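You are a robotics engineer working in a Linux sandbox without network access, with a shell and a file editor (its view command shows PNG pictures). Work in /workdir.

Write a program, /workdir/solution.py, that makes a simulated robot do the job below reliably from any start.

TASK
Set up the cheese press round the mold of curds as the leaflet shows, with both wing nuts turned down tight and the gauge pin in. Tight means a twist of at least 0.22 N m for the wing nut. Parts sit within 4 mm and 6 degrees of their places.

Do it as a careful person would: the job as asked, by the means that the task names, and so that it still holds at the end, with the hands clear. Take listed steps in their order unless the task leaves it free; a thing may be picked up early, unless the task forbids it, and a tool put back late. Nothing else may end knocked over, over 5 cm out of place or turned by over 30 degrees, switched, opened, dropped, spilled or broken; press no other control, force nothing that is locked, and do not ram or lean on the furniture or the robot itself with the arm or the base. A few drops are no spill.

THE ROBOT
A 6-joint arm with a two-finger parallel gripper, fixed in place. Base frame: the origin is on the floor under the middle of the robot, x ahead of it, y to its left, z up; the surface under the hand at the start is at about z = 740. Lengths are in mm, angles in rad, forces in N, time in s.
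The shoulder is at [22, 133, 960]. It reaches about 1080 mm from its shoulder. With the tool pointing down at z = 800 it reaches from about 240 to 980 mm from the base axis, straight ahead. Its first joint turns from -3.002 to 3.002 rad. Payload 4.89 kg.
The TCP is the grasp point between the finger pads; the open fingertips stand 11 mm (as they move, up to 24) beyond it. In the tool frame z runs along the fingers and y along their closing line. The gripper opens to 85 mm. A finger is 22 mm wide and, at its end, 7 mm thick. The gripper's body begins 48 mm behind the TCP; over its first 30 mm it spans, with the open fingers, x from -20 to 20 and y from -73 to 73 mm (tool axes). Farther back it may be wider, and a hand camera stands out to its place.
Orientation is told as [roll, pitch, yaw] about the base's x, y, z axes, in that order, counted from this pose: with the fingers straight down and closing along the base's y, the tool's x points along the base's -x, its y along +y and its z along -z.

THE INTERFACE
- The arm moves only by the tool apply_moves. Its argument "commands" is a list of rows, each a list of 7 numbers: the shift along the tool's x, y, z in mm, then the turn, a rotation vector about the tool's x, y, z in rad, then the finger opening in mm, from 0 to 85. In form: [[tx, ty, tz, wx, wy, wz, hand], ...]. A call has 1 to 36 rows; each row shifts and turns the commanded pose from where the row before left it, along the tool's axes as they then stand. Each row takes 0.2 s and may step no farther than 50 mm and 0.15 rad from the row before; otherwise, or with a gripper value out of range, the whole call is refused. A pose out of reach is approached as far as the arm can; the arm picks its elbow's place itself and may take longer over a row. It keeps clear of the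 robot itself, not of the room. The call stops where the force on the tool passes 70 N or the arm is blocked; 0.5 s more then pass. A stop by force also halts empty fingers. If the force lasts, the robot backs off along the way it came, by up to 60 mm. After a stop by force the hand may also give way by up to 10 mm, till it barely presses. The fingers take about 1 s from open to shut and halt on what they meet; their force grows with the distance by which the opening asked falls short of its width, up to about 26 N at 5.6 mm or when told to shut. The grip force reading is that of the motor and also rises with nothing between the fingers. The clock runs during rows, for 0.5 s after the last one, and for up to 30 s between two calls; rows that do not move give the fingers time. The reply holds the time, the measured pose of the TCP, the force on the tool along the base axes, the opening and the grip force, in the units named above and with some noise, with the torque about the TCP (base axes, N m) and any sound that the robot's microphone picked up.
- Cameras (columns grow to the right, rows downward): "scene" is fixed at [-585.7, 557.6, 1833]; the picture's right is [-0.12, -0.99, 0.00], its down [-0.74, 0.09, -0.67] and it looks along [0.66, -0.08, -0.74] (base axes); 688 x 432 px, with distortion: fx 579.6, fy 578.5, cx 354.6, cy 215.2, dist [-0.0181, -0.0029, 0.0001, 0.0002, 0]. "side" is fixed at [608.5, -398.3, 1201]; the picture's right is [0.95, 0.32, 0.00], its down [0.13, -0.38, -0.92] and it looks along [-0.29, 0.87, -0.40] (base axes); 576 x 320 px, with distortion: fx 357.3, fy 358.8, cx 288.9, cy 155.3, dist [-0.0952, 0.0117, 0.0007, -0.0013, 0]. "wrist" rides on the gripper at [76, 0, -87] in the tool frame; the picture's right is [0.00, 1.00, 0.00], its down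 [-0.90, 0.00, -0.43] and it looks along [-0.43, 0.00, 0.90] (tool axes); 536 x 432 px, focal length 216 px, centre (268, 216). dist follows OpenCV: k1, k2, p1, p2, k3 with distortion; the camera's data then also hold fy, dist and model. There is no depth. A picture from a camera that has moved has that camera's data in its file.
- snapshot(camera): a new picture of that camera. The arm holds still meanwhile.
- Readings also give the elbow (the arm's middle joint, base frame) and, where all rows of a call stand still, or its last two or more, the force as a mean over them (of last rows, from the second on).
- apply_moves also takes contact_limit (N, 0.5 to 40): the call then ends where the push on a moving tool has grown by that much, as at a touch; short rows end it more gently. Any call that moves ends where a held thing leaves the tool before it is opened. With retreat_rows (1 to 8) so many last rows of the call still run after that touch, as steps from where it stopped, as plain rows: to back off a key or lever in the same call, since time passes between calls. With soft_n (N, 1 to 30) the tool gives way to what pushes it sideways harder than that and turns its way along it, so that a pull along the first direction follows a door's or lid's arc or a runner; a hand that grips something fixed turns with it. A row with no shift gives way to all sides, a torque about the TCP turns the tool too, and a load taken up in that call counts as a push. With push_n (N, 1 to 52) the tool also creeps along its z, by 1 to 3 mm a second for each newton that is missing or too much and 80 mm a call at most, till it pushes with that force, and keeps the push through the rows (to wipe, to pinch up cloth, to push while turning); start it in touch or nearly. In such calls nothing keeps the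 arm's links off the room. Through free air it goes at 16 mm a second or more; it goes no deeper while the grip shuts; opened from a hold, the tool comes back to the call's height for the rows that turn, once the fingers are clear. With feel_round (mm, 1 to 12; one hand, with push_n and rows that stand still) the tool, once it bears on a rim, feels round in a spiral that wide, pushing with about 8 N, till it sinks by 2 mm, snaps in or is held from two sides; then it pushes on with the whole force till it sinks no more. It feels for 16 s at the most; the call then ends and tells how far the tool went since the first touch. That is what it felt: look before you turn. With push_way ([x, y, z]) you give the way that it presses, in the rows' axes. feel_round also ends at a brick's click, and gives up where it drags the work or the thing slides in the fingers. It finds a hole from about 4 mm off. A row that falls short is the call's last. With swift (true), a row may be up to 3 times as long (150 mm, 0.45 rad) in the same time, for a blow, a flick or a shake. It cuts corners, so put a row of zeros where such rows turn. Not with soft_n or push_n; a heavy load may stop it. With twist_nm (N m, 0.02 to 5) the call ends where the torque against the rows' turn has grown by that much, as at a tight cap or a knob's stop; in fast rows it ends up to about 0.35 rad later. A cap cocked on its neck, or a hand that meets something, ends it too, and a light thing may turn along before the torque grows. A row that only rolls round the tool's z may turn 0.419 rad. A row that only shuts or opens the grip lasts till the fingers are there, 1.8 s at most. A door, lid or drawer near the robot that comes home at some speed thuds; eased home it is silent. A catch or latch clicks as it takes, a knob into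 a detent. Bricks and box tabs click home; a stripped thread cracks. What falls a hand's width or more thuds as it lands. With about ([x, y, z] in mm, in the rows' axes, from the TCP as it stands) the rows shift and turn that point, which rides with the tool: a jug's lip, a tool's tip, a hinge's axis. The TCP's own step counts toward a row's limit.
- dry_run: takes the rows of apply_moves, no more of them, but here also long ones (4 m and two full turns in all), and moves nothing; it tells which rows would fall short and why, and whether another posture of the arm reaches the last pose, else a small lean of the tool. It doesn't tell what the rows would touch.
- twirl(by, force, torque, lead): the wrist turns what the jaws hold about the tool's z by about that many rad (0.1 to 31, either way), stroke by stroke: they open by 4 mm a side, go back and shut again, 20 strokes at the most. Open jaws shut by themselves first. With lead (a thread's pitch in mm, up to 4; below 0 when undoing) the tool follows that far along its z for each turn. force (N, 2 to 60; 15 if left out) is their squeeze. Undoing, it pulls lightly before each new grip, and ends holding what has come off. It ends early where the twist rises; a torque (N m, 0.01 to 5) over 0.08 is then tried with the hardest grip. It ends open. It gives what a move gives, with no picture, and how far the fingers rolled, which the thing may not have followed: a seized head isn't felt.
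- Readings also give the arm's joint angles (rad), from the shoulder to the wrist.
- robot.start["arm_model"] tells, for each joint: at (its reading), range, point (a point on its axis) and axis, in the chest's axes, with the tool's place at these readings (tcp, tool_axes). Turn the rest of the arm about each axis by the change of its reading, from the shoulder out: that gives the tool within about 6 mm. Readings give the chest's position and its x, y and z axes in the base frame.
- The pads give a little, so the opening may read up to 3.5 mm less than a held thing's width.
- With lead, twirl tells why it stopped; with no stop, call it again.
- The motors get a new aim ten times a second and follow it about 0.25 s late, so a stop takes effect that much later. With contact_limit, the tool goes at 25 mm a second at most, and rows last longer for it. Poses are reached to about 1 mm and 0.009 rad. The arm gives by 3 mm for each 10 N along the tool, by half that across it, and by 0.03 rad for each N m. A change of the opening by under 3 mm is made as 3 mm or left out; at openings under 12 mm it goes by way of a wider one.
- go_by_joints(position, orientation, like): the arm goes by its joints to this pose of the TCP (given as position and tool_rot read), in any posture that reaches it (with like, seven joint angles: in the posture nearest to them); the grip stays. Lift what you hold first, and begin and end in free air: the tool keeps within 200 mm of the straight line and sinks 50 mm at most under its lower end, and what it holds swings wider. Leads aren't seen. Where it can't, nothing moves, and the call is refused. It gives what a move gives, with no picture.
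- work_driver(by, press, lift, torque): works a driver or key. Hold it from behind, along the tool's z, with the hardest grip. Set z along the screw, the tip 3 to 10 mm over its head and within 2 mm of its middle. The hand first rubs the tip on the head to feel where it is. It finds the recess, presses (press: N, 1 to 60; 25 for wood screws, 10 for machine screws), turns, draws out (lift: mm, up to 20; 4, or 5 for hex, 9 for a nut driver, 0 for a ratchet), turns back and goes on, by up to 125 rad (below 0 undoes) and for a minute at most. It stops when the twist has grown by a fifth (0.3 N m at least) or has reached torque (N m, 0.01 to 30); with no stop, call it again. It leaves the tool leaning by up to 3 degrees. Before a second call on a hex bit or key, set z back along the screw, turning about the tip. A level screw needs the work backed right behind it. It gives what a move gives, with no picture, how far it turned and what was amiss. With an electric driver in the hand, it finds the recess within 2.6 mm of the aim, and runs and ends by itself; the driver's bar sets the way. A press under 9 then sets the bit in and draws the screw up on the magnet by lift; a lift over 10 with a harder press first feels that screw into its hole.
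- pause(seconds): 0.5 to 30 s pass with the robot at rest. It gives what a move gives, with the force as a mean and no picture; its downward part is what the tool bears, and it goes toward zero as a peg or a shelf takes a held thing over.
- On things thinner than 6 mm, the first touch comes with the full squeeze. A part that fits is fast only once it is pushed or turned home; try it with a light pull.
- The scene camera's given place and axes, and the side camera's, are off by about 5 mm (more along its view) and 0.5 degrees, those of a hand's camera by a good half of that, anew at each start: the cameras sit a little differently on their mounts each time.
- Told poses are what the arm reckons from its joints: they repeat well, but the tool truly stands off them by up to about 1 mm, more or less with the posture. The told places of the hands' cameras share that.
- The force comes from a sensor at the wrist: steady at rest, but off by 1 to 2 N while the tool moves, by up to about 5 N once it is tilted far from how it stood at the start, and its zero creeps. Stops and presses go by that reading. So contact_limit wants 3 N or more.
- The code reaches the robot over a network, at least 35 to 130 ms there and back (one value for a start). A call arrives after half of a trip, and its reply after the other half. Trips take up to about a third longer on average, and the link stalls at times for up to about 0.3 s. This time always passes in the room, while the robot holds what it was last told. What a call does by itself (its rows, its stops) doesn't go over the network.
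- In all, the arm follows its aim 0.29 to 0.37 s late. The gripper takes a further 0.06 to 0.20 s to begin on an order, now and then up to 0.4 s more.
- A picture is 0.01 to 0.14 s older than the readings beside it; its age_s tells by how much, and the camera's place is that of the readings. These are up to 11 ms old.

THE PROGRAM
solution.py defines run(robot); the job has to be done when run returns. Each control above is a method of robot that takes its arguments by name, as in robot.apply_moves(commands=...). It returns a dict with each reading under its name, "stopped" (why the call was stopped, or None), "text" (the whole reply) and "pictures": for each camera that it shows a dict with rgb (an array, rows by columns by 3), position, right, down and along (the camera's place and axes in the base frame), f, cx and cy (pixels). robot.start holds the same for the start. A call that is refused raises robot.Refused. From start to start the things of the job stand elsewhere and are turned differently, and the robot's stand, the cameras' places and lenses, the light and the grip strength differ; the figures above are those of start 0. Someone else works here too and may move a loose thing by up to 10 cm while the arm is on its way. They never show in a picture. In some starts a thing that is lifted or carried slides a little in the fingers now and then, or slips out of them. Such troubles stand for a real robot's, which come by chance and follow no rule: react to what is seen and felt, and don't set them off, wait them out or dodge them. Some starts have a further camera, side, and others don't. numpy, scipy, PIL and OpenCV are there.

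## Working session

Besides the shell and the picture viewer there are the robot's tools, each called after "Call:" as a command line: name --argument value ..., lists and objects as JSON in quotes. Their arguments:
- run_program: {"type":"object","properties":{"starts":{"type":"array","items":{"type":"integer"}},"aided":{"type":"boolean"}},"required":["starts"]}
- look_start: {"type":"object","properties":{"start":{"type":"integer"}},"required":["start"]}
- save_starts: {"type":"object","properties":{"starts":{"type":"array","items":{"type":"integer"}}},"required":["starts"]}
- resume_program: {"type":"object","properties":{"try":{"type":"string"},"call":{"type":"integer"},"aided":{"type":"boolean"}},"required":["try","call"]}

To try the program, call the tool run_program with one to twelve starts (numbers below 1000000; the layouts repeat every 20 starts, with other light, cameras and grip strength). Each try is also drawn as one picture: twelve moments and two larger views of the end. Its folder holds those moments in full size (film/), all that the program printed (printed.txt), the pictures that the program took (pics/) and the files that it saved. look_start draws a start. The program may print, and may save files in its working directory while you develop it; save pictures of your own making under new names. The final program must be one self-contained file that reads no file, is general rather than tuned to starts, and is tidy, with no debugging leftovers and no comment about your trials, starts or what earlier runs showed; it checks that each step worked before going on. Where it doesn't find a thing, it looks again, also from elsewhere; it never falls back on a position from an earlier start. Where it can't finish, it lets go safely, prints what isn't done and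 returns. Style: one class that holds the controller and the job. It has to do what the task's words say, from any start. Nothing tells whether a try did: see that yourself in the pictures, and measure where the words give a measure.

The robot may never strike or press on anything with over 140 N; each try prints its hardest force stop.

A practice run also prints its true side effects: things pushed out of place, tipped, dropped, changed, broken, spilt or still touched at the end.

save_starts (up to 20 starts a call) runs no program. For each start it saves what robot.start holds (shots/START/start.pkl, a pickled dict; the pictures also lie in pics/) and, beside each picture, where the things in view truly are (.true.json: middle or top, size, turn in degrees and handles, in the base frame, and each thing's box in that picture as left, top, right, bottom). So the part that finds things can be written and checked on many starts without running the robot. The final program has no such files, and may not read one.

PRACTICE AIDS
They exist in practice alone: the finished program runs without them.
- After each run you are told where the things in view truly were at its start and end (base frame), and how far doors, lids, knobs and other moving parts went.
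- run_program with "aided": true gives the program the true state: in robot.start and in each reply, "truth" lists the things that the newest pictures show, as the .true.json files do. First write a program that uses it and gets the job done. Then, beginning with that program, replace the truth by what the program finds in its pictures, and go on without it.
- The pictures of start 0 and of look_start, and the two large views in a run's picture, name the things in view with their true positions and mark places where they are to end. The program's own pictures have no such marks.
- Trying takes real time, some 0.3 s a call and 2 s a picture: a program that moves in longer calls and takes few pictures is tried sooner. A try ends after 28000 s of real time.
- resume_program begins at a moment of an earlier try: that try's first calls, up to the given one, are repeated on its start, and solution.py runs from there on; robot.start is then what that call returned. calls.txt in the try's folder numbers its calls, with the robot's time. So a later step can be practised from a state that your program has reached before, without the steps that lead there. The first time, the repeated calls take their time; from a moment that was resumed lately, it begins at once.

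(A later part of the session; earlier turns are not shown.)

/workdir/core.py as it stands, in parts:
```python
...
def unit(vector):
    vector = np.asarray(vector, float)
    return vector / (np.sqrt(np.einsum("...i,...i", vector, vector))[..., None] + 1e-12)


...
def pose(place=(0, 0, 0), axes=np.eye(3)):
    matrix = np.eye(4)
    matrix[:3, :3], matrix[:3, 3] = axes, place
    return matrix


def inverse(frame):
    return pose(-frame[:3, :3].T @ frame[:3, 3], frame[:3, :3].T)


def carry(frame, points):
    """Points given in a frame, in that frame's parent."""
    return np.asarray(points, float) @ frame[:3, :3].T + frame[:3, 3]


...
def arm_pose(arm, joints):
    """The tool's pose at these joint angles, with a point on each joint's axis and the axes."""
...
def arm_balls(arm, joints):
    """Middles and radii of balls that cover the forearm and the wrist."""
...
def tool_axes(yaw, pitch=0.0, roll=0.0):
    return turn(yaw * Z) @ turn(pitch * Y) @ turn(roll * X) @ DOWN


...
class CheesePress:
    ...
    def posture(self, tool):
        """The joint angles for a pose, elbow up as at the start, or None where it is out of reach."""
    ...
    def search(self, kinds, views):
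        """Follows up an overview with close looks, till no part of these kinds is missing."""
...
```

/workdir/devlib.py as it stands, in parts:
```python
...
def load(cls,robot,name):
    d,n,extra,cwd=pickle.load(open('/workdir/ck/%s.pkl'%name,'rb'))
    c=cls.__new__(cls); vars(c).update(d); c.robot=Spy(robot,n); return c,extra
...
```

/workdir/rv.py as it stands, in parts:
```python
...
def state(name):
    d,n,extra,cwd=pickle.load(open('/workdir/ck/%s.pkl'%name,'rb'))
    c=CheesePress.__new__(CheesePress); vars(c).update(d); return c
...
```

View /workdir/runs/032_start86/film.png

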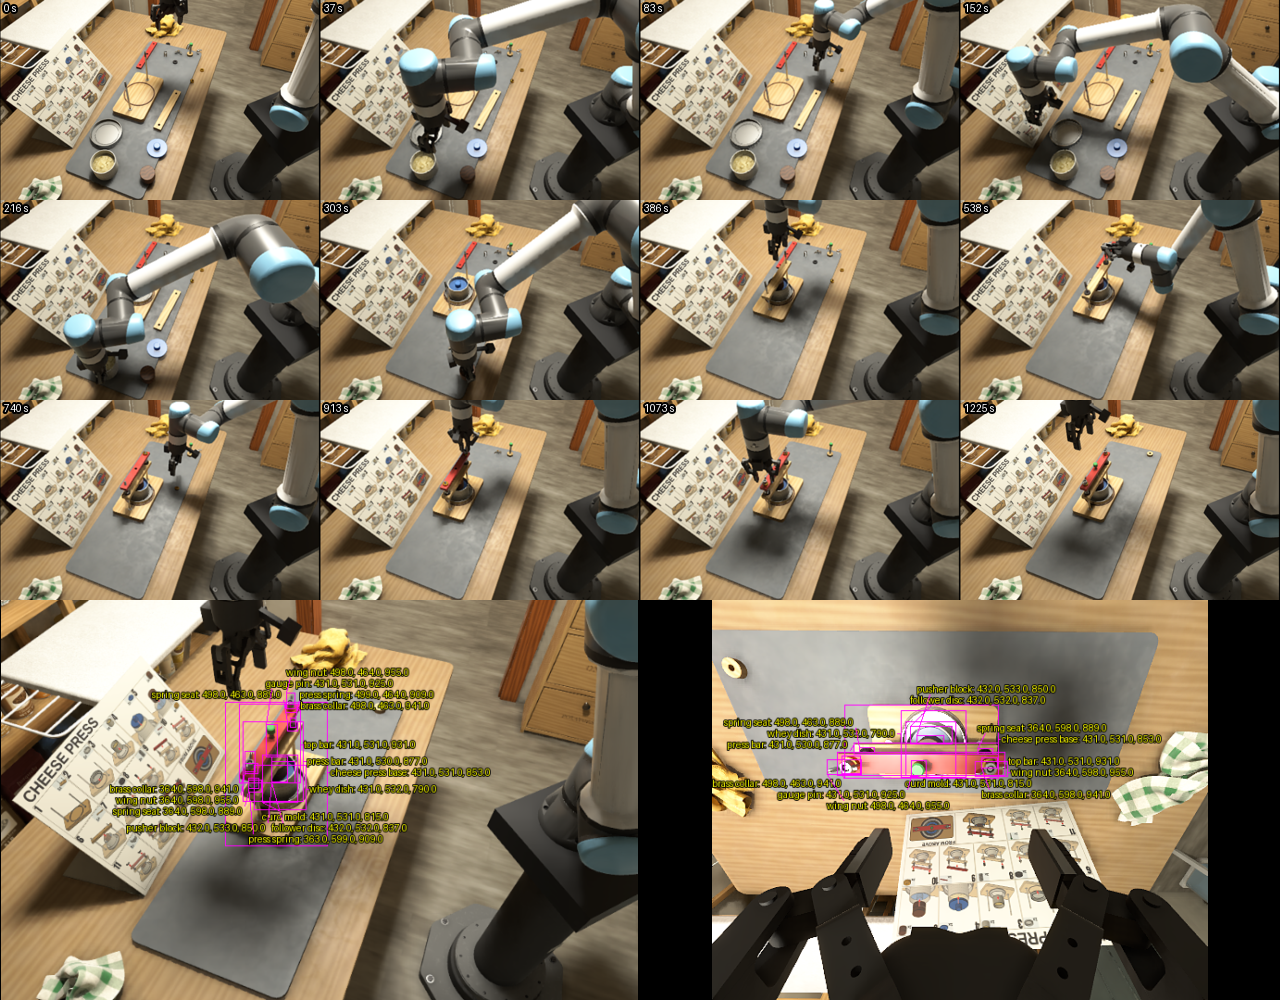

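```bash
cd /workdir && awk '/^#575 advance/{f=1} f' runs/032_start43/log.txt | cut -c1-210 | head -75
```

```text
#575 advance pin 1030.10 5725.55 78.50
  #576 R5739 apply n=16  t=1034 p=[649.9 289.4 932.4] r=[-0.1  0.1 44.8] F=[ 0.8  0.1 -1.5] M=[0.   0.11 0.04] w=85.2 g=0 j6=-0.53  
  #577 R5740 snap wrist
  #578 R5743 apply n=4  t=1036 p=[642.8 190.6 930.8] r=[ 0.1 -0.2 45.3] F=[ 1.2  1.  -1.7] M=[-0.12  0.18  0.04] w=85.2 g=0 j6=-0.70  
  #579 R5744 snap wrist
  #580 R5748 apply n=5  t=1038 p=[551.5 283.7 930.1] r=[-0.2 -0.1 44.7] F=[ 0.8  0.  -2. ] M=[0.   0.09 0.03] w=85.2 g=0 j6=-0.50  
  #581 R5749 snap wrist
#581 find pin 0.70 86.26 [600.82 240.06 825.91] axis 1.00 err[-0.2  0.1 33.9] T0 True
  #582 R5760 apply n=5  t=1041 p=[601.  239.4 884.7] r=[ 0.1  0.1 15.5] F=[ 0.8  0.5 -0.9] M=[-0.07  0.13  0.02] w=30.5 g=0 j6=-0.08  
  #583 R5761 snap wrist
  #584 R5770 apply n=11 {'contact_limit': 5.0} t=1044 p=[600.6 240.8 853.8] r=[ 0.1  0.2 15.6] F=[ 0.1  1.3 -1.9] M=[-0.18  0.01  0.05] w=30.5 g=0 j6=-0.08  
  #585 R5773 apply n=2  t=1045 p=[600.5 240.4 851.9] r=[-0.6  0.1 15.6] F=[ 1.5  0.6 -1.2] M=[-0.09  0.19  0.05] w=30.5 g=0 j6=-0.08  
  #586 R5778 apply n=7 {'contact_limit': 4.0} t=1047 p=[600.7 240.5 844.7] r=[-0.6  0.1 15.6] F=[ 0.2  0.6 -0.7] M=[-0.09  0.03  0.04] w=30.5 g=0 j6=-0.08  
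#586 reach 67.74 67.00 False [0.1  0.26 0.04]
  #587 R5784 apply n=1  t=1048 p=[600.6 240.6 844.7] r=[-1.  -0.3 15.6] F=[ 1.1  0.9 -0.7] M=[-0.13  0.16  0.05] w=18.0 g=16 j6=-0.07  
  #588 R5792 apply n=3 {'contact_limit': 15.0} t=1050 p=[600.7 240.6 875.7] r=[-1.  -0.3 15.6] F=[ 0.7  0.4 -1.6] M=[-0.06  0.1   0.02] w=18.0 g=16 j6=-0.07  
#588 pick pin z [ 0.  0. -1.] seen 0.54 w 18 18.00 grip [ 0.2  0.  18.8]
#588 take pin 0 0.01
  #589 R5807 apply n=17  t=1054 p=[ 434.   600.8 1055.8] r=[ 0.3  0.  74.7] F=[ 0.6  0.2 -0.8] M=[-0.02  0.08  0.04] w=18.0 g=16 j6=-0.48  
  #590 R5808 snap wrist
#590 study_grip pin False 0.53 0.57 [0.35 0.25 0.01] [-1.39  0.25  2.48] [-1.49  0.61  0.02]
#590 shows_press True 1662.66
#590 study_slot 0.65 [[-0.34 -0.24 -0.01]]
#590 aim pin 0 [ 0.02 -0.   -1.  ]
  #591 R5812 apply n=2  t=1056 p=[ 431.6  600.8 1042. ] r=[-1.6 -0.8 75.1] F=[ 1.1  0.5 -0.9] M=[-0.05  0.15  0.05] w=18.0 g=15 j6=-0.48  
  #592 R5815 apply n=1  t=1056 p=[ 431.9  601.1 1041.7] r=[-0.9  0.  75.2] F=[ 0.7  0.1 -1.5] M=[0.   0.1  0.04] w=18.0 g=16 j6=-0.48  
  #593 R5819 apply n=2  t=1058 p=[ 430.2  600.4 1033.9] r=[-1.5 -0.5 75.2] F=[ 0.7  1.2 -1.5] M=[-0.17  0.08  0.04] w=18.0 g=16 j6=-0.48  
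  #594 R5822 apply n=1  t=1058 p=[ 431.4  602.2 1033.5] r=[-1.5 -0.4 75.1] F=[ 0.5  1.1 -1.2] M=[-0.15  0.04  0.04] w=18.0 g=16 j6=-0.48  
  #595 R5834 apply n=36 {'contact_limit': 4.0} t=1061 p=[ 431.6  601.7 1028.1] r=[-1.4 -0.4 75.1] F=[ 0.1  1.3 -1.1] M=[-0.09  0.14  0.03] w=18.0 g=16 j6=-0.48 stopped in row 9: the force on the tool changed by
#595 tap [431. 601.] 56 -1.50 (50.37 [ 0.14 -0.47])
  #596 R5839 apply n=1  t=1062 p=[ 431.5  601.8 1032.4] r=[-1.5 -0.4 75.1] F=[ 0.7  0.5 -1.6] M=[-0.07  0.08  0.03] w=18.0 g=16 j6=-0.48  
  #597 R5843 apply n=2  t=1063 p=[ 432.   600.2 1032. ] r=[-1.5 -0.4 74.6] F=[ 0.8  0.4 -1.1] M=[-0.04  0.12  0.04] w=18.0 g=16 j6=-0.47  
  #598 R5846 apply n=1  t=1064 p=[ 432.   600.2 1032. ] r=[-1.5 -0.4 75.2] F=[ 0.3  0.7 -0.9] M=[-0.08  0.05  0.01] w=18.0 g=16 j6=-0.48  
  #599 R5857 apply n=36 {'contact_limit': 4.0} t=1065 p=[ 431.8  600.3 1029.1] r=[-1.5 -0.4 75.2] F=[ 1.6  0.9 -0.8] M=[-0.09  0.2   0.04] w=18.0 g=16 j6=-0.48 stopped in row 7: the force on the tool changed by
#599 tap [432. 600.] 54.37 -1.50 (51.37 [-0.    0.13])
  #600 R5863 apply n=1  t=1066 p=[ 431.9  600.2 1033.5] r=[-1.5 -0.4 75.1] F=[ 0.4  0.5 -1.7] M=[-0.06  0.06  0.02] w=18.0 g=16 j6=-0.48  
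  #601 R5867 apply n=2  t=1067 p=[ 430.5  599.9 1032.4] r=[-1.5 -0.4 75.1] F=[ 0.8  0.4 -1.1] M=[-0.05  0.12  0.03] w=18.0 g=16 j6=-0.48  
  #602 R5870 apply n=1  t=1068 p=[ 430.7  600.  1033.5] r=[-1.5 -0.4 75.1] F=[ 0.6  1.1 -0.6] M=[-0.14  0.09  0.04] w=18.0 g=16 j6=-0.48  
  #603 R5885 apply n=36 {'contact_limit': 4.0} t=1071 p=[ 430.   600.1 1028.2] r=[-1.4 -0.5 75.1] F=[ 1.1  0.6 -0.8] M=[0.05 0.18 0.04] w=18.0 g=16 j6=-0.48 stopped in row 9: the force on the tool changed by as
#603 tap [430. 600.] 55.37 -1.50 (50.47 [-0.62  0.03])
  #604 R5890 apply n=1  t=1072 p=[ 430.2  599.9 1032.6] r=[-1.5 -0.5 75.2] F=[-0.2  0.7 -2. ] M=[-0.08 -0.04  0.03] w=18.0 g=15 j6=-0.48  
  #605 R5893 apply n=2  t=1073 p=[ 429.   599.7 1032.3] r=[-0.9  0.  75.1] F=[ 0.5  0.2 -1.3] M=[-0.01  0.08  0.03] w=18.0 g=16 j6=-0.48  
  #606 R5896 apply n=1  t=1074 p=[ 429.2  599.7 1032.3] r=[-1.5 -0.4 75.1] F=[ 1.3  0.8 -1.7] M=[-0.11  0.18  0.02] w=18.0 g=17 j6=-0.48  
  #607 R5906 apply n=36 {'contact_limit': 4.0} t=1075 p=[ 428.6  599.4 1029.2] r=[-1.5 -0.4 75.1] F=[ 0.8  1.2 -0.8] M=[-0.14  0.11  0.02] w=18.0 g=16 j6=-0.48 stopped in row 6: the force on the tool changed by
#607 tap [429. 600.] 54.47 -1.50 (51.47 [-0.67 -0.24])
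  #608 R5912 apply n=1  t=1076 p=[ 428.9  599.4 1033.5] r=[-1.5 -0.4 75.1] F=[ 0.6  0.4 -1.6] M=[-0.05  0.07  0.04] w=18.0 g=16 j6=-0.48  
  #609 R5916 apply n=2  t=1077 p=[ 428.9  599.4 1033.3] r=[-1.5 -0.4 74.6] F=[ 0.6  0.  -1.8] M=[0.01 0.08 0.03] w=18.0 g=16 j6=-0.47  
  #610 R5918 apply n=1  t=1078 p=[ 428.9  599.4 1033.3] r=[-1.5 -0.4 75.2] F=[ 0.8  0.8 -1.2] M=[-0.11  0.12  0.03] w=18.0 g=16 j6=-0.48  
  #611 R5929 apply n=36 {'contact_limit': 4.0} t=1080 p=[ 429.4  598.8 1029.1] r=[-1.5 -0.4 75.1] F=[ 0.8  0.2 -1. ] M=[0.03 0.08 0.04] w=18.0 g=16 j6=-0.48 stopped in row 7: the force on the tool changed by as
#611 tap [429. 599.] 55.47 -1.50 (51.37 [ 0.5  -0.69])
  #612 R5934 apply n=1  t=1081 p=[ 429.3  598.8 1033.7] r=[-1.5 -0.5 75.1] F=[ 0.9  0.6 -1.8] M=[-0.07  0.13  0.03] w=18.0 g=16 j6=-0.48  
  #613 R5938 apply n=2  t=1082 p=[ 433.4  601.5 1032.2] r=[-1.4  0.1 75.1] F=[ 0.1  1.  -1.5] M=[-0.14  0.    0.02] w=18.0 g=17 j6=-0.48  
  #614 R5941 apply n=1  t=1083 p=[ 433.6  601.4 1033.3] r=[-1.  -0.6 75.2] F=[ 0.7  0.7 -1.8] M=[-0.09  0.08  0.02] w=18.0 g=16 j6=-0.48  
  #615 R5952 apply n=36 {'contact_limit': 4.0} t=1085 p=[ 433.8  601.5 1029.3] r=[-1.  -0.5 75.1] F=[ 0.9  1.2 -1. ] M=[-0.14  0.12  0.05] w=18.0 g=16 j6=-0.48 stopped in row 8: the force on the tool changed by
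#615 tap [433. 601.] 55.37 -1.50 (51.57 [0.23 0.18])
  #616 R5957 apply n=1  t=1086 p=[ 433.6  601.5 1033.4] r=[-1.  -0.5 75.1] F=[ 0.2  0.6 -1.3] M=[-0.07  0.02  0.02] w=18.0 g=16 j6=-0.48  
  #617 R5960 apply n=2  t=1087 p=[ 431.1  599.3 1033. ] r=[-1.5 -0.4 75.1] F=[ 1.   0.4 -1.5] M=[-0.03  0.13  0.04] w=18.0 g=16 j6=-0.48  
  #618 R5971 apply n=36 {'contact_limit': 4.0} t=1089 p=[ 430.9  599.1 1029.2] r=[-1.5 -0.4 75.2] F=[ 1.1  0.8 -1.2] M=[-0.1   0.15  0.04] w=18.0 g=16 j6=-0.48 stopped in row 7: the force on the tool changed by
#618 tap [431. 599.] 55.57 -1.50 (51.47 [-0.19 -0.14])
  #619 R5977 apply n=1  t=1090 p=[ 431.1  598.9 1033.3] r=[-1.5 -0.5 75.2] F=[ 0.8  1.2 -1.3] M=[-0.17  0.11  0.04] w=18.0 g=16 j6=-0.48  
  #620 R5981 apply n=2  t=1091 p=[ 432.5  599.4 1032.8] r=[-1.5 -0.4 74.6] F=[ 0.7  0.9 -2. ] M=[-0.12  0.08  0.03] w=18.0 g=16 j6=-0.47  
  #621 R5985 apply n=1  t=1092 p=[ 432.5  599.4 1032.7] r=[-1.5 -0.4 75.1] F=[ 0.8  0.9 -2. ] M=[-0.12  0.09  0.03] w=18.0 g=16 j6=-0.48  
  #622 R5998 apply n=36 {'contact_limit': 4.0} t=1094 p=[ 432.4  599.2 1029. ] r=[-1.5 -0.4 75.1] F=[ 1.   0.4 -0.4] M=[-0.01  0.11  0.04] w=18.0 g=16 j6=-0.48 stopped in row 7: the force on the tool changed by
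#622 tap [433. 599.] 55.47 -1.50 (51.27 [-0.07 -0.27])
  #623 R6003 apply n=1  t=1095 p=[ 432.5  599.4 1033.3] r=[-1.5 -0.4 75.1] F=[ 0.6  0.4 -1. ] M=[-0.04  0.1   0.02] w=18.0 g=16 j6=-0.48  
  #624 R6006 apply n=2  t=1096 p=[ 430.6  597.8 1033.2] r=[-1.5 -0.4 75.1] F=[ 0.9  0.7 -1. ] M=[-0.08  0.13  0.03] w=18.0 g=16 j6=-0.48  
  #625 R6009 apply n=1  t=1097 p=[ 429.3  597.4 1033. ] r=[-1.5 -0.4 75.1] F=[ 1.3  1.2 -1. ] M=[-0.16  0.18  0.02] w=18.0 g=16 j6=-0.48  
  #626 R6019 apply n=36 {'contact_limit': 4.0} t=1099 p=[ 429.2  597.4 1029.1] r=[-1.5 -0.4 75.1] F=[ 0.8  1.1 -0.6] M=[-0.12  0.08  0.03] w=18.0 g=16 j6=-0.48 stopped in row 7: the force on the tool changed by
#626 tap [430. 598.] 55.27 -1.50 (51.37 [-0.18 -0.01])
  #627 R6023 apply n=1  t=1100 p=[ 429.2  597.3 1033.4] r=[-1.5 -0.4 75.1] F=[ 1.4  0.8 -1.1] M=[-0.11  0.19  0.02] w=18.0 g=16 j6=-0.48  
  #628 R6026 apply n=2  t=1101 p=[ 432.1  601.4 1032.8] r=[-1.5 -0.4 75.1] F=[ 1.1 -0.2 -1.5] M=[0.04 0.13 0.04] w=18.0 g=16 j6=-0.48  
  #629 R6037 apply n=36 {'contact_limit': 4.0} t=1103 p=[ 432.1  601.5 1029. ] r=[-1.5 -0.4 75.1] F=[ 1.2  0.7 -0.5] M=[-0.07  0.14  0.04] w=18.0 g=15 j6=-0.48 stopped in row 7: the force on the tool changed by
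#629 tap [432. 601.] 55.37 -1.50 (51.27 [0.01 0.24])
  #630 R6041 apply n=1  t=1104 p=[ 432.   601.3 1033.2] r=[-1.5 -0.4 75.1] F=[ 0.9  1.  -1.4] M=[-0.16  0.12  0.02] w=18.0 g=16 j6=-0.48  
  #631 R6045 apply n=2  t=1105 p=[ 430.5  602.1 1032.9] r=[-0.9  0.  75.1] F=[ 0.5  0.7 -1.1] M=[-0.09  0.07  0.04] w=18.0 g=16 j6=-0.48  
```

```bash
cd /workdir && awk '/^#161 advance/{f=1} /^#207 /{if(f&&g++>1)exit} f' runs/032_start60/log.txt | cut -c1-210 | tail -52
```

```text
  #600 R5759 apply n=1  t=1078 p=[428.3 462.9 975.2] r=[-0.3 -0.2 85.9] F=[-0.3  0.  -0.1] M=[-0.05 -0.11  0.22] w=16.8 g=33 j6=-0.83  {'hardest press of base, trunk or arm so far': '80 N', 'stops so far': 1}
  #601 R5767 apply n=1  t=1078 p=[428.3 462.9 975.1] r=[-0.3 -0.2 80.2] F=[ 0.1  0.5 -0.7] M=[-0.08 -0.01  0.24] w=16.8 g=33 j6=-0.73  {'hardest press of base, trunk or arm so far': '80 N', 'stops so far': 1}
  #602 R5780 apply n=1  t=1079 p=[428.3 462.9 975.1] r=[-0.3 -0.2 74.5] F=[-0.2 -0.6 -0.8] M=[-0.02 -0.12  0.25] w=16.8 g=33 j6=-0.63  {'hardest press of base, trunk or arm so far': '80 N', 'stops so far': 1}
  #603 R5790 apply n=1  t=1080 p=[428.3 462.9 975.1] r=[-0.3 -0.2 69.5] F=[ 0.4 -0.3 -0.5] M=[-0.01  0.02  0.22] w=16.8 g=33 j6=-0.54  {'hardest press of base, trunk or arm so far': '80 N', 'stops so far': 1}
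  #604 R5798 apply n=1  t=1081 p=[428.3 462.9 975.1] r=[-0.3 -0.2 63.7] F=[ 0.3  0.1 -1. ] M=[-0.18 -0.06  0.25] w=16.8 g=33 j6=-0.44  {'hardest press of base, trunk or arm so far': '80 N', 'stops so far': 1}
  #605 R5807 apply n=1  t=1082 p=[428.3 462.9 975.1] r=[-0.2 -0.2 58.4] F=[-0.3  0.1 -0.2] M=[-0.07 -0.09  0.29] w=16.8 g=33 j6=-0.35  {'hardest press of base, trunk or arm so far': '80 N', 'stops so far': 1}
  #606 R5816 apply n=1  t=1083 p=[428.3 462.9 975. ] r=[-0.2 -0.1 54.9] F=[-0.5 -0.2 -0.5] M=[-0.12 -0.15  1.29] w=17.6 g=36 j6=-0.29  {'hardest press of base, trunk or arm so far': '80 N', 'stops so far': 1}
#606 stroke -1.13 0.85 1.30 32.28 True
  #607 R5823 apply n=1  t=1084 p=[428.3 462.9 975.1] r=[-0.2 -0.1 52.8] F=[ 0.1  0.3 -1.1] M=[-0.06  0.   -0.01] w=48.4 g=0 j6=-0.25  {'hardest press of base, trunk or arm so far': '80 N', 'stops so far': 1}
  #608 R5825 apply n=1  t=1085 p=[ 428.3  463.  1005.6] r=[-0.2 -0.2 52.8] F=[ 0.3  0.4 -0.7] M=[-0.07  0.03 -0.03] w=48.4 g=0 j6=-0.25  {'hardest press of base, trunk or arm so far': '80 N', 'stops so far': 1}
#608 turn_down True True err[ 0.3 -0.3 -0. ] T0
#608 advance pin 1085.20 5825.43 81.49
  #609 R5834 apply n=12  t=1088 p=[578.1 219.7 931.2] r=[-0.1 -0.1 45. ] F=[-0.4  0.9 -0.5] M=[-0.13 -0.08 -0.01] w=85.1 g=0 j6=-0.62  {'hardest press of base, trunk or arm so far': '80 N', 'stops so far': 1}
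  #610 R5835 snap wrist
  #611 R5839 apply n=4  t=1090 p=[572.3 120.8 931. ] r=[-0.1 -0.2 45. ] F=[-0.1  0.4 -0.5] M=[-0.07 -0.03 -0.02] w=85.1 g=0 j6=-0.81  {'hardest press of base, trunk or arm so far': '80 N', 'stops so far': 1}
  #612 R5840 snap wrist
  #613 R5845 apply n=5  t=1092 p=[481.  212.9 930.7] r=[ 0.   0.2 45. ] F=[-0.4 -0.3 -0.4] M=[ 0.04 -0.09 -0.01] w=85.1 g=0 j6=-0.60  {'hardest press of base, trunk or arm so far': '80 N', 'stops so far': 1}
  #614 R5846 snap wrist
#614 find pin 0.70 85.06 [530.5  169.15 825.91] axis 1.00 err[ 0.5 -0.8 33.9] T0 True
  #615 R5853 apply n=5  t=1095 p=[530.2 168.9 884.7] r=[ 0.1 -0.1 16.5] F=[ 0.1  1.4 -0.2] M=[-0.21  0.   -0.02] w=30.5 g=0 j6=-0.22  {'hardest press of base, trunk or arm so far': '80 N', 'stops so far': 1}
  #616 R5854 snap wrist
  #617 R5860 apply n=11 {'contact_limit': 5.0} t=1098 p=[530.3 168.7 854. ] r=[ 0.1 -0.1 16.6] F=[-0.2  0.7 -0.3] M=[-0.11 -0.06 -0.01] w=30.5 g=0 j6=-0.22  {'hardest press of base, trunk or arm so far': '80 N'
  #618 R5862 apply n=2  t=1099 p=[530.7 170.1 852.2] r=[ 0.3  0.4 17.1] F=[-0.6  0.5 -0.1] M=[-0.09 -0.11 -0.01] w=30.5 g=0 j6=-0.23  {'hardest press of base, trunk or arm so far': '80 N', 'stops so far': 1}
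  #619 R5864 apply n=1  t=1100 p=[529.5 169.1 851.9] r=[ 0.3  0.3 17.1] F=[-0.4  0.7 -0.5] M=[-0.11 -0.07 -0.02] w=30.5 g=0 j6=-0.23  {'hardest press of base, trunk or arm so far': '80 N', 'stops so far': 1}
  #620 R5870 apply n=8 {'contact_limit': 4.0} t=1102 p=[529.4 168.6 844.9] r=[ 0.3  0.3 17.1] F=[-0.5  0.6 -0.7] M=[-0.1  -0.09 -0.01] w=30.5 g=0 j6=-0.23  {'hardest press of base, trunk or arm so far': '80 N',
#620 reach 67.74 67.00 False [-0.53 -0.62  0.24]
  #621 R5878 apply n=1  t=1104 p=[529.4 168.6 844.9] r=[ 0.3  0.4 17.1] F=[-0.5  0.5 -0.6] M=[-0.1 -0.1  0. ] w=17.9 g=32 j6=-0.23  {'hardest press of base, trunk or arm so far': '80 N', 'stops so far': 1}
  #622 R5886 apply n=3 {'contact_limit': 15.0} t=1105 p=[529.  168.9 875.1] r=[ 0.3  0.3 17.1] F=[-0.2  0.  -1.3] M=[-0.01 -0.06 -0.02] w=17.9 g=32 j6=-0.23  {'hardest press of base, trunk or arm so far': '80 N
#622 pick pin z [-0.  0. -1.] seen 0.47 w 18 17.90 grip [-0.79 -0.   19.  ]
#622 take pin 0 0.00
  #623 R5903 apply n=17  t=1110 p=[ 359.9  529.6 1055.4] r=[ 0.1  0.1 29.9] F=[-0.1  0.8 -1. ] M=[-0.12 -0.05 -0.02] w=17.9 g=32 j6=0.31  {'hardest press of base, trunk or arm so far': '80 N', 'stops so far': 1
  #624 R5904 snap wrist
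#624 study_grip pin False 0.54 0.56 [0.22 0.06 0.01] [-1.04  0.05  1.9 ] [-0.1   0.87  0.  ]
#624 shows_press True 1566.66
#624 study_slot 0.66 [[-0.45  0.11 -0.01]]
#624 aim pin 0 [-0. -0. -1.]
  #625 R5909 apply n=2  t=1111 p=[ 360.1  529.3 1042.4] r=[ 0.1  0.1 29.9] F=[-0.3  0.4 -0.5] M=[-0.08 -0.05  0.01] w=17.9 g=32 j6=0.31  {'hardest press of base, trunk or arm so far': '80 N', 'stops so far': 1}
  #626 R5913 apply n=2  t=1112 p=[ 360.1  530.3 1034. ] r=[-0.4  0.4 29.9] F=[-0.4  0.5 -0.7] M=[-0.08 -0.08 -0.01] w=17.9 g=32 j6=0.31  {'hardest press of base, trunk or arm so far': '80 N', 'stops so far': 1}
  #627 R5916 apply n=1  t=1113 p=[ 360.1  530.3 1034.2] r=[ 0.1  0.1 29.9] F=[-0.5  0.6 -0.5] M=[-0.09 -0.09 -0.01] w=17.9 g=32 j6=0.31  {'hardest press of base, trunk or arm so far': '80 N', 'stops so far': 1}
  #628 R5941 apply n=36 {'contact_limit': 4.0} t=1121 p=[359.7 530.4 977.9] r=[ 0.1  0.1 29.9] F=[0.1 0.9 1.3] M=[-0.15  0.02 -0.01] w=17.9 g=32 j6=0.31  {'hardest press of base, trunk or arm so far': '80 N', '
#628 tap [360. 530.] 56 -1.50 (-0.02 [-0.31  0.15])
#628 lower pin 0 -0.02
  #629 R5950 apply n=1  t=1122 p=[359.6 530.4 976.9] r=[ 0.1  0.1 29.9] F=[-0.7  0.7 -1.1] M=[-0.12 -0.12 -0.01] w=30.5 g=0 j6=0.31  {'hardest press of base, trunk or arm so far': '80 N', 'stops so far': 1}
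  #630 R5959 apply n=3  t=1123 p=[ 359.8  530.4 1012. ] r=[ 0.1  0.1 29.9] F=[-0.6  0.3 -1. ] M=[-0.06 -0.11 -0.03] w=30.5 g=0 j6=0.31  {'hardest press of base, trunk or arm so far': '80 N', 'stops so far': 1}
  #631 R5962 apply n=3  t=1125 p=[ 399.2  491.4 1063.8] r=[ 0.2 -0.1 45. ] F=[-0.7  1.2 -0.4] M=[-0.2  -0.11 -0.02] w=85.1 g=0 j6=-0.05  {'hardest press of base, trunk or arm so far': '80 N', 'stops so far': 1}
  #632 R5963 snap wrist
  #633 R5967 apply n=4  t=1126 p=[ 320.5  568.3 1063.1] r=[-0.2  0.1 44.9] F=[-0.8  0.9 -0.8] M=[-0.14 -0.15 -0.02] w=85.1 g=0 j6=0.14  {'hardest press of base, trunk or arm so far': '80 N', 'stops so far': 1}
  #634 R5968 snap wrist
#634 check pin 0.66 0.56 [ 0.65  0.7  -0.27] [ -0.43   0.72 179.99] err[-0.3 -0.2 33.9] T0
#634 advance pin 1126.30 5968.31 83.87
  #635 R5973 apply n=2  t=1128 p=[ 321.   568.7 1121.6] r=[-0.2  0.  44.9] F=[-0.1  1.3 -0.3] M=[-0.2  -0.04 -0.03] w=85.1 g=0 j6=0.14  {'hardest press of base, trunk or arm so far': '80 N', 'stops so far': 1}
#635 work ()
```

```bash
cd /workdir && grep -c "hardest press" runs/0[23]*/log.txt | grep -v ':0'; n=$(grep -n -m1 "hardest press" runs/032_start60/log.txt | cut -d: -f1); sed -n "$((n-14)),$((n+10))p" runs/032_start60/log.txt | cut -c1-420
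```

```text
runs/028_start57/log.txt:210
runs/029_start77/log.txt:260
runs/032_start60/log.txt:266
  #308 R1839 apply n=1  t=533 p=[393.8 184.9 765. ] r=[ 0.1 -0.3 45.8] F=[-0.1  1.3 -0.4] M=[-0.19  0.   -0.01] w=17.1 g=36 j6=-0.66  
  #309 R1848 apply n=3 {'contact_limit': 15.0} t=535 p=[393.2 184.9 795. ] r=[ 0.1 -0.3 45.8] F=[-0.6  0.2 -0.4] M=[-0.03 -0.08 -0.03] w=17.1 g=36 j6=-0.66  
#309 pick spring z [-0. -0. -1.] seen 0.44 w 17 17.10 grip [ 3.99  0.   15.57]
#309 take spring 0 1.24
  #310 R1869 apply n=16  t=539 p=[284.  587.7 999.8] r=[ -8.  -89.7  52.7] F=[5.1 4.4 0.7] M=[-0.11  0.02  0.08] w=17.1 g=36 j6=0.00  
  #311 R1870 snap wrist
#311 study_grip spring False 0.59 0.63 [-0.63 -0.05  0.03] [-2.02 -0.02  2.14] [0.   0.51 0.26]
#311 shows_press True 1.70
#311 study_slot 0.51 [[0. 0. 0.]]
#311 aim spring 0 [0.71 0.71 0.01]
  #312 R1875 apply n=2  t=541 p=[282.2 586.4 985.4] r=[-174.5  -88.9 -140.4] F=[4.7 5.  1.4] M=[-0.17  0.06 -0.01] w=17.1 g=36 j6=-0.01  
  #313 R1879 apply n=1  t=542 p=[282.2 586.5 986.6] r=[-147.2  -89.2 -167.8] F=[4.8 5.  1. ] M=[-0.13  0.05  0.  ] w=17.1 g=36 j6=-0.01  
  #314 R1882 apply n=2  t=543 p=[282.1 585.3 978.5] r=[-147.8  -89.2 -167.1] F=[4.2 5.2 2.1] M=[-0.24  0.16 -0.07] w=17.1 g=36 j6=-0.01  
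  #315 R1885 apply n=1  t=544 p=[282.2 586.3 978.5] r=[-147.9  -89.2 -167. ] F=[3.6 5.5 1.8] M=[-0.22  0.13 -0.17] w=17.1 g=36 j6=-0.01  
  #316 R1930 apply n=36 {'contact_limit': 4.0} t=552 p=[281.5 584.  931.5] r=[-166.9  -88.7 -148. ] F=[5.5 5.1 1.6] M=[-0.23  0.12  0.05] w=17.1 g=36 j6=-0.01 stopped in row 36: the arm was blocked (forearm on something outside); the commanded pose is now the measured one {'the forearm leant on something, up to 80 N': '', 'hardest press of base, trunk or arm so far': '80 N', 'stops so far': 1}
#316 tap [282. 586.] 64 -1.50 (17.44 [-0.41 -2.36])
#316 lower spring 0 17.44
  #317 R1942 apply n=1  t=553 p=[281.4 583.8 931.8] r=[-164.9  -88.9 -150. ] F=[4.5 5.2 1.1] M=[-0.13  0.02 -0.06] w=29.1 g=0 j6=-0.01  {'hardest press of base, trunk or arm so far': '80 N', 'stops so far': 1}
  #318 R1946 apply n=3  t=555 p=[257.  559.1 931.2] r=[-165.   -88.9 -149.9] F=[4.8 5.1 1.2] M=[-0.11  0.03 -0.01] w=29.1 g=0 j6=-0.01  {'hardest press of base, trunk or arm so far': '80 N', 'stops so far': 1}
  #319 R1960 apply n=16  t=559 p=[ 331.6  558.4 1016.5] r=[ 0.1 -0.3 45. ] F=[-0.7  0.7 -1.2] M=[-0.11 -0.11 -0.01] w=84.8 g=0 j6=0.12  {'hardest press of base, trunk or arm so far': '80 N', 'stops so far': 1}
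  #320 R1961 snap wrist
  #321 R1965 apply n=4  t=560 p=[ 254.3  635.8 1015.4] r=[-0.3  0.  45. ] F=[-0.7  0.1 -1. ] M=[-0.02 -0.12 -0.01] w=84.8 g=0 j6=0.29  {'hardest press of base, trunk or arm so far': '80 N', 'stops so far': 1}
  #322 R1966 snap wrist
#322 check spring 0.44 0.32 [-0.36 -0.33  0.42] [-95.02  -0.49 132.  ] err[-0.1  0.9  0.9] T180
#322 advance spring 560.40 1966.72 62.98
```

```bash
cd /workdir && ls runs/032_start60 runs/032_start60/film; cat runs/032_start60/printed.txt; head -5 runs/032_start60/calls.txt | cut -c1-300; cat runs/0[23]*/log.txt | grep -o "{'[a-z][^}]*}$" | sed 's/[-0-9.]\+/N/g' | sort | uniq -c | sort -rn | head -20 | cut -c1-250
```

```text
runs/032_start60:
calls.txt
film
film.png
log.txt
looks.pkl
pics
printed.txt
solution.py

runs/032_start60/film:
00_0s.png
01_37s.png
02_86s.png
03_133s.png
04_187s.png
05_262s.png
06_366s.png
07_508s.png
08_703s.png
09_824s.png
10_967s.png
11_1128s.png
real 5973 s, cpu 84 s, setbacks []
1 1.3 s apply_moves
2 1.4 s snapshot
3 8.5 s apply_moves
4 8.5 s snapshot
5 13.8 s apply_moves
    712 {'hardest press of base, trunk or arm so far': 'N N', 'stops so far': N}
    206 {'mean force': [N, N, N], "joints allow a turn about the tool's z of": [N, N]}
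     17 {'the forearm leant on something, up to N N': '', 'hardest press of base, trunk or arm so far': 'N N', 'stops so far': N}
      5 {'the forearm leant on something, up to N N': '', 'hardest press of base, trunk or arm so far': 'N N'}
      4 {'out of reach, approached as far as the arm can': "row N (row N: the arm would meet the robot's body; short by N mm and N rad)"}
      4 {'heard': 'thud'}
      1 {'out of reach, approached as far as the arm can': 'row N (row N: joint N at its end (N is at the shoulder); short by N mm and N rad)'}
      1 {'heard': 'thud', 'hardest press of base, trunk or arm so far': 'N N', 'stops so far': N}
      1 {'hardest press of base, trunk or arm so far': 'N N'}
```

```bash
cd /workdir && grep -h "forearm leant" runs/028_start57/log.txt runs/029_start77/log.txt | cut -c1-330 | awk 'NR<=4 || NR%4==0'; cat rv.py | head -40
```

```text
  #402 R2067 apply n=36 {'contact_limit': 4.0} t=682 p=[338.2 637.9 920.8] r=[113.5 -89.5 -54. ] F=[2.9 1.6 2. ] M=[-0.16  0.1   0.22] w=17.2 g=19 j6=0.01  {'the forearm leant on something, up to 38 N': '', 'hardest press of base, trunk or arm so far': '38 N'}
  #403 R2077 apply n=4 {'contact_limit': 4.0} t=684 p=[337.8 637.5 921.6] r=[132.1 -89.4 -72.6] F=[3.1 1.3 1.7] M=[-0.12  0.09  0.27] w=17.2 g=18 j6=0.01 stopped in row 4: the arm was blocked (forearm on something outside); the commanded pose is now the measured one {'the forearm leant on something, up to 81 N': '', 'hardest pre
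  #404 R2082 apply n=1  t=684 p=[338.7 638.5 924.1] r=[136.4 -89.4 -76.9] F=[2.8 1.5 1.9] M=[-0.15  0.1   0.18] w=17.2 g=19 j6=0.01  {'the forearm leant on something, up to 38 N': '', 'hardest press of base, trunk or arm so far': '80 N', 'stops so far': 1}
  #407 R2108 apply n=13 {'contact_limit': 4.0} t=690 p=[337.  637.2 931.6] r=[129.6 -89.6 -70.2] F=[5.4 2.2 0.8] M=[-0.14  0.08  0.16] w=17.2 g=19 j6=0.01 stopped in row 11: the arm was blocked (forearm on something outside); the commanded pose is now the measured one {'the forearm leant on something, up to 81 N': '', 'hardest p
  #418 R2206 apply n=18 {'contact_limit': 4.0} t=710 p=[337.2 637.  931.1] r=[126.7 -89.7 -67.4] F=[4.8 2.6 1. ] M=[-0.16  0.11  0.15] w=17.2 g=19 j6=0.01 stopped in row 18: the arm was blocked (forearm on something outside); the commanded pose is now the measured one {'the forearm leant on something, up to 80 N': '', 'hardest p
  #397 R2734 apply n=4 {'contact_limit': 4.0} t=742 p=[338.9 635.8 923.6] r=[-137.7  -88.7 -162.7] F=[-0.7 -1.4  0.7] M=[-0.14  0.15 -0.03] w=17.2 g=19 j6=-0.01  {'the forearm leant on something, up to 121 N': '', 'hardest press of base, trunk or arm so far': '121 N'}
  #405 R2820 apply n=21 {'contact_limit': 4.0} t=757 p=[337.6 636.2 934. ] r=[-167.2  -89.1 -133.4] F=[ 1.2  1.6 -0.8] M=[-0.14  0.13 -0.07] w=17.2 g=19 j6=-0.00 stopped in row 18: the arm was blocked (forearm on something outside); the commanded pose is now the measured one {'the forearm leant on something, up to 79 N': '', 'ha
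  #417 R2951 apply n=1  t=782 p=[339.8 638.6 924. ] r=[-169.2  -89.1 -131.6] F=[-0.3 -1.2  1. ] M=[-0.18  0.15  0.02] w=29.6 g=0 j6=-0.00  {'the forearm leant on something, up to 6 N': '', 'hardest press of base, trunk or arm so far': '122 N', 'stops so far': 5}
"""reload pictures of a run with the calibration of a checkpoint"""
from viz import *
import viz
np.set_printoptions(precision=2,suppress=True,linewidth=200)
def pic(path):
    j=json.load(open(path+'.json')); j['rgb']=cv2.imread(path+'.png')[:,:,::-1].copy(); return j
def state(name):
    d,n,extra,cwd=pickle.load(open('/workdir/ck/%s.pkl'%name,'rb'))
    c=CheesePress.__new__(CheesePress); vars(c).update(d); return c
def vw(c,path,w=85):
    c.reading=dict(c.reading,grip_width=w); return c.view(pic(path))
def runload(run):
    """controller after the survey, all wrist pictures in snapshot order, and the looks"""
    tag=run.replace('start','')
    ck=sorted(glob.glob('/workdir/ck/%s_*.pkl'%tag),key=lambda f:int(f[:-4].split('_')[-1]))[0]
    c=state(os.path.basename(ck)[:-4])
    for t in c.things+[c.mat]: t.part=PARTS[t.kind]
    files=sorted(f[:-5] for f in glob.glob('/workdir/runs/%s/pics/*.json'%run) if not os.path.basename(f).startswith('000') and not f.endswith('.true.json'))
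    files.sort(key=lambda f:int(os.path.basename(f).split('_')[0]))
    looks=pickle.load(open('/workdir/runs/%s/looks.pkl'%run,'rb'))
    return c,files,looks
import os
```

View /workdir/runs/032_start60/film.png

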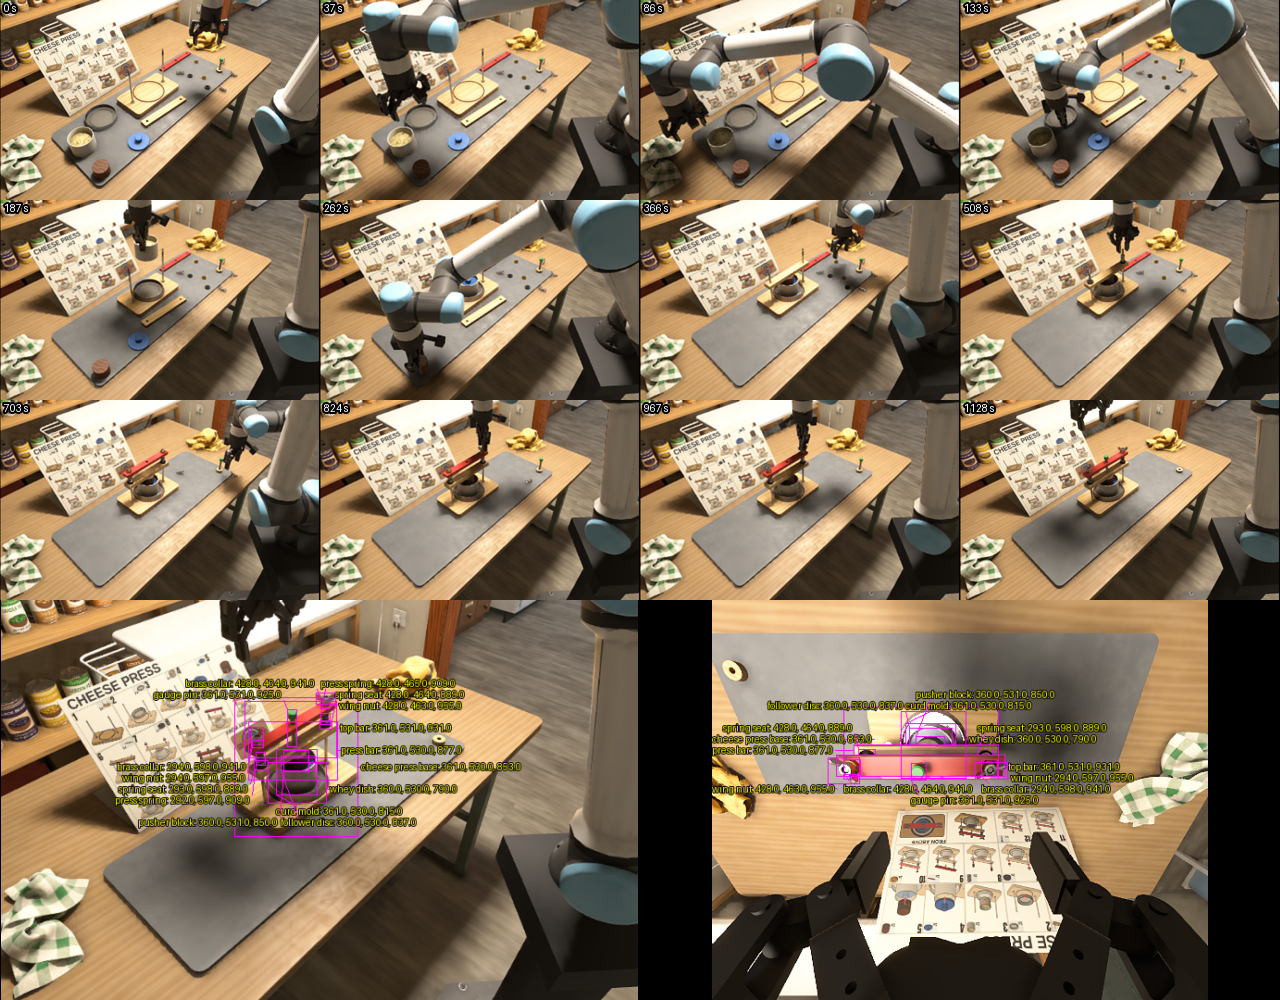

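```bash
cd /workdir && cat > o34.py <<'E'
from rv import *
for ck,p,r in (('032_60',(281.5,584,931.5),(-166.9,-88.7,-148)),('028_57',(337.8,637.5,921.6),(132.1,-89.4,-72.6)),('028_57',(337.2,637,931.1),(126.7,-89.7,-67.4)),('029_77',(338.9,635.8,923.6),(-137.7,-88.7,-162.7)),('029_77',(337.6,636.2,934),(-167.2,-89.1,-133.4))):
    f=sorted(glob.glob('ck/%s_*.pkl'%ck),key=lambda f:int(f[:-4].split('_')[-1]))[0]
    c=state(os.path.basename(f)[:-4]); r=np.radians(r)
    tool=pose(p,tool_axes(r[2],r[1],r[0])); j=c.posture(tool)
    _,pts,ax=arm_pose(c.arm,j)
    print(ck,'joints',j,'table',c.table)
    for a,b in zip(pts,ax): print('   ',a.round(),b.round(2),'mat',carry(inverse(c.mat.pose),a).round())
    m,rad=arm_balls(c.arm,j); i=np.argmin(m[:,2]-rad); print('   lowest',m[i],rad[i],(m[:,2]-rad).min(),i)
E
python3 o34.py; grep -n "forearm leant" runs/028_start57/log.txt runs/029_start77/log.txt | sed 's/.*p=\(\[[^]]*\]\).*up to \([0-9]*\) N.: .*/\1 \2/'; python3 -c "
import pickle,numpy as np
s=pickle.load(open('/workdir/shots/0/start.pkl','rb')); print(s['arm_model'])"
```

```text
032_60 joints [ 1.12  0.93  2.07  4.59  1.9  -0.01] table 740.9193354469202
    [ 60.  -0. 960.] [0. 0. 1.] mat [ 164. -552.  207.]
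    [-64.  60. 960.] [-0.9   0.44  0.  ] mat [  34. -597.  207.]
    [ 202.  309. 1214.] [-0.9   0.44  0.  ] mat [  45. -233.  461.]
    [226. 359. 826.] [ 0.9  -0.44 -0.  ] mat [  27. -180.   73.]
    [112. 415. 826.] [ 0.01  0.02 -1.  ] mat [ -93. -222.   73.]
    [181. 483. 928.] [0.71 0.71 0.02] mat [ -93. -125.  176.]
   lowest [370.11 289.77 826.21] 46 780.2143672601741 9
028_57 joints [0.93 0.97 1.95 4.5  1.46 0.01] table 740.4193354469202
    [ 60.   0. 960.] [0. 0. 1.] mat [ 164. -602.  208.]
    [-50.  83. 960.] [-0.8  0.6  0. ] mat [  27. -621.  208.]
    [ 264.  284. 1202.] [-0.8  0.6 -0. ] mat [ 108. -257.  450.]
    [317. 353. 820.] [ 0.8 -0.6  0. ] mat [  95. -171.   67.]
    [215. 430. 820.] [ 0.    0.01 -1.  ] mat [ -30. -189.   68.]
    [266. 515. 921.] [0.51 0.86 0.01] mat [-55. -92. 168.]
   lowest [444.73 257.05 819.9 ] 46 773.9002825097618 9
028_57 joints [0.93 0.94 1.96 4.48 1.46 0.  ] table 740.4193354469202
    [ 60.   0. 960.] [0. 0. 1.] mat [ 164. -602.  208.]
    [-50.  83. 960.] [-0.8  0.6  0. ] mat [  27. -622.  208.]
    [ 260.  279. 1211.] [-0.8  0.6 -0. ] mat [ 108. -264.  459.]
    [315. 353. 830.] [ 0.8 -0.6  0. ] mat [  94. -172.   78.]
    [214. 429. 830.] [ 0.  0. -1.] mat [ -31. -190.   78.]
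    [265. 515. 931.] [0.51 0.86 0.  ] mat [-56. -93. 178.]
   lowest [443.57 257.19 830.34] 46 784.3416431013801 9
029_77 joints [ 0.92  0.97  1.95  4.51  1.45 -0.01] table 740.5193354469202
    [ 60.   0. 960.] [0. 0. 1.] mat [ 162. -603.  208.]
    [-50.  84. 960.] [-0.8   0.61  0.  ] mat [  26. -621.  208.]
    [ 266.  282. 1202.] [-0.8   0.61  0.  ] mat [ 109. -257.  449.]
    [319. 351. 820.] [ 0.8  -0.61 -0.  ] mat [  97. -171.   67.]
    [217. 428. 820.] [ 0.01  0.01 -1.  ] mat [ -29. -188.   67.]
    [267. 513. 921.] [0.51 0.86 0.02] mat [-54. -93. 169.]
   lowest [445.82 254.48 819.74] 46 773.742111325766 9
029_77 joints [ 0.93  0.94  1.96  4.49  1.46 -0.  ] table 740.5193354469202
    [ 60.   0. 960.] [0. 0. 1.] mat [ 162. -603.  208.]
    [-50.  83. 960.] [-0.8  0.6  0. ] mat [  26. -622.  208.]
    [ 261.  278. 1211.] [-0.8  0.6  0. ] mat [ 108. -264.  459.]
    [317. 353. 830.] [ 0.8 -0.6  0. ] mat [  95. -172.   78.]
    [215. 429. 831.] [ 0.01  0.01 -1.  ] mat [ -31. -189.   78.]
    [265. 514. 932.] [0.51 0.86 0.02] mat [-56. -94. 179.]
   lowest [444.52 256.33 830.49] 46 784.4930951428724 9
[338.2 637.9 920.8] 38
[337.8 637.5 921.6] 81
[338.7 638.5 924.1] 38
[337.  637.2 931.6] 81
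[338.3 636.5 919.1] 85
[337.7 636.8 923.1] 30
[337.9 636.2 928.6] 80
[337.2 637.  931.1] 80
[338.2 636.  930.5] 83
[338.  636.1 926.8] 81
[339.6 636.7 922.1] 45
[338.9 635.8 923.6] 121
[339.7 636.6 921.8] 122
[339.7 637.9 923.6] 57
[338.  635.8 934.9] 84
[337.6 636.2 934. ] 79
[337.4 636.9 934.3] 81
[338.1 635.8 929.9] 78
[339.7 638.9 923.6] 82
[339.8 638.6 924. ] 6
[321.8 608.8 923.9] 6
{'at': [0.2817, 0.06336, 0.0, 1.6078, 1.67272, 1.57167, 0.28117], 'range': [[-2.96706, 2.96706], [-1.65806, 1.95477], [0.0, 0.0], [0.03491, 2.86234], [-1.15192, 4.76475], [-2.96706, 2.96706], [-3.05433, 3.05433]], 'point': [[60.0, 0.0, 0.0], [21.6, 132.6, 0.0], [21.6, 132.6, 0.0], [83.9, 14.2, 424.1], [458.6, 122.6, 384.9], [423.2, 244.6, 384.9], [519.5, 272.4, 285.1]], 'axis': [[0.0, 0.0, 1.0], [-0.278, 0.9606, 0.0], [0.0, 0.0, 0.0], [-0.278, 0.9606, 0.0], [0.278, -0.9606, 0.0], [-0.9606, -0.278, -0.0017], [0.0018, -0.0003, -1.0]], 'slides': [False, False, False, False, False, False, False], 'tcp': [519.7, 272.4, 143.0], 'tool_axes': [[-1.0, -0.0005, -0.0018], [-0.0005, 1.0, -0.0003], [0.0018, -0.0003, -1.0]]}
```

```bash
cd /workdir && cat > o35.py <<'E'
from rv import *
import re
for d in sorted(glob.glob('runs/0[23]*')):
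    run=os.path.basename(d); tag=run.replace('start','')
    fs=sorted(glob.glob('ck/%s_*.pkl'%tag),key=lambda f:int(f[:-4].split('_')[-1]))
    if not fs or not os.path.exists(d+'/log.txt'): continue
    c=state(os.path.basename(fs[0])[:-4])
    if getattr(c,'mat',None) is None: continue
    rows=[]
    for l in open(d+'/log.txt'):
        m=re.search(r'#(\d+) .* p=\[([^]]*)\] r=\[([^]]*)\]',l)
        if not m: continue
        p=np.array(m[2].split(),float); r=np.radians(np.array(m[3].split(),float))
        tool=pose(p,tool_axes(r[2],r[1],r[0]))
        if tool[2,2]<-0.85: continue
        j=c.posture(tool)
        if j is None: continue
        _,pts,ax=arm_pose(c.arm,j)
        if pts[3][2]<862: rows.append((int(m[1]),pts[3],pts[4],unit(pts[3]-pts[2]),'leant' in l,p))
    groups=[]
    for r in rows:
        if groups and r[0]-groups[-1][-1][0]<6: groups[-1].append(r)
        else: groups.append([r])
    for g in groups:
        r=min(g,key=lambda r:r[1][2]); M=inverse(c.mat.pose)
        print(run,r[0],'w1',r[1].round(),'mat',carry(M,r[1]).round(),'w2',carry(M,r[2]).round(),'fore',r[3].round(2),'tool z',r[5][2],'LEANT' if any(x[4] for x in g) else '')
E
timeout 550 python3 o35.py
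```

```text
028_start57 411 w1 [316. 352. 820.] mat [  96. -172.   67.] w2 [ -30. -190.   67.] fore [ 0.13  0.17 -0.98] tool z 919.1 LEANT
029_start66 541 w1 [328. 290. 843.] mat [  97. -210.   90.] w2 [ -30. -213.   90.] fore [ 0.12  0.12 -0.99] tool z 943.9 
029_start77 397 w1 [319. 351. 820.] mat [  97. -171.   67.] w2 [ -29. -188.   67.] fore [ 0.13  0.18 -0.98] tool z 923.6 LEANT
030_start47 485 w1 [380. 169. 861.] mat [ 169. -257.  109.] w2 [  49. -217.  109.] fore [ 0.12  0.06 -0.99] tool z 964.1 
030_start48 348 w1 [358. 449. 814.] mat [ 105. -223.   62.] w2 [ -20. -247.   62.] fore [ 0.24  0.35 -0.9 ] tool z 913.9 
031_start41 508 w1 [351. 215. 860.] mat [ 217. -246.  106.] w2 [  92. -224.  107.] fore [ 0.1   0.07 -0.99] tool z 959.6 
031_start78 372 w1 [328. 257. 850.] mat [ 222. -232.   97.] w2 [  95. -227.   97.] fore [ 0.1   0.09 -0.99] tool z 951.8 
032_start60 316 w1 [226. 359. 826.] mat [  27. -180.   73.] w2 [ -93. -222.   73.] fore [ 0.06  0.13 -0.99] tool z 931.5 LEANT
032_start86 553 w1 [256. 342. 862.] mat [  10. -223.  109.] w2 [-113. -254.  109.] fore [ 0.1   0.17 -0.98] tool z 964.7 
```

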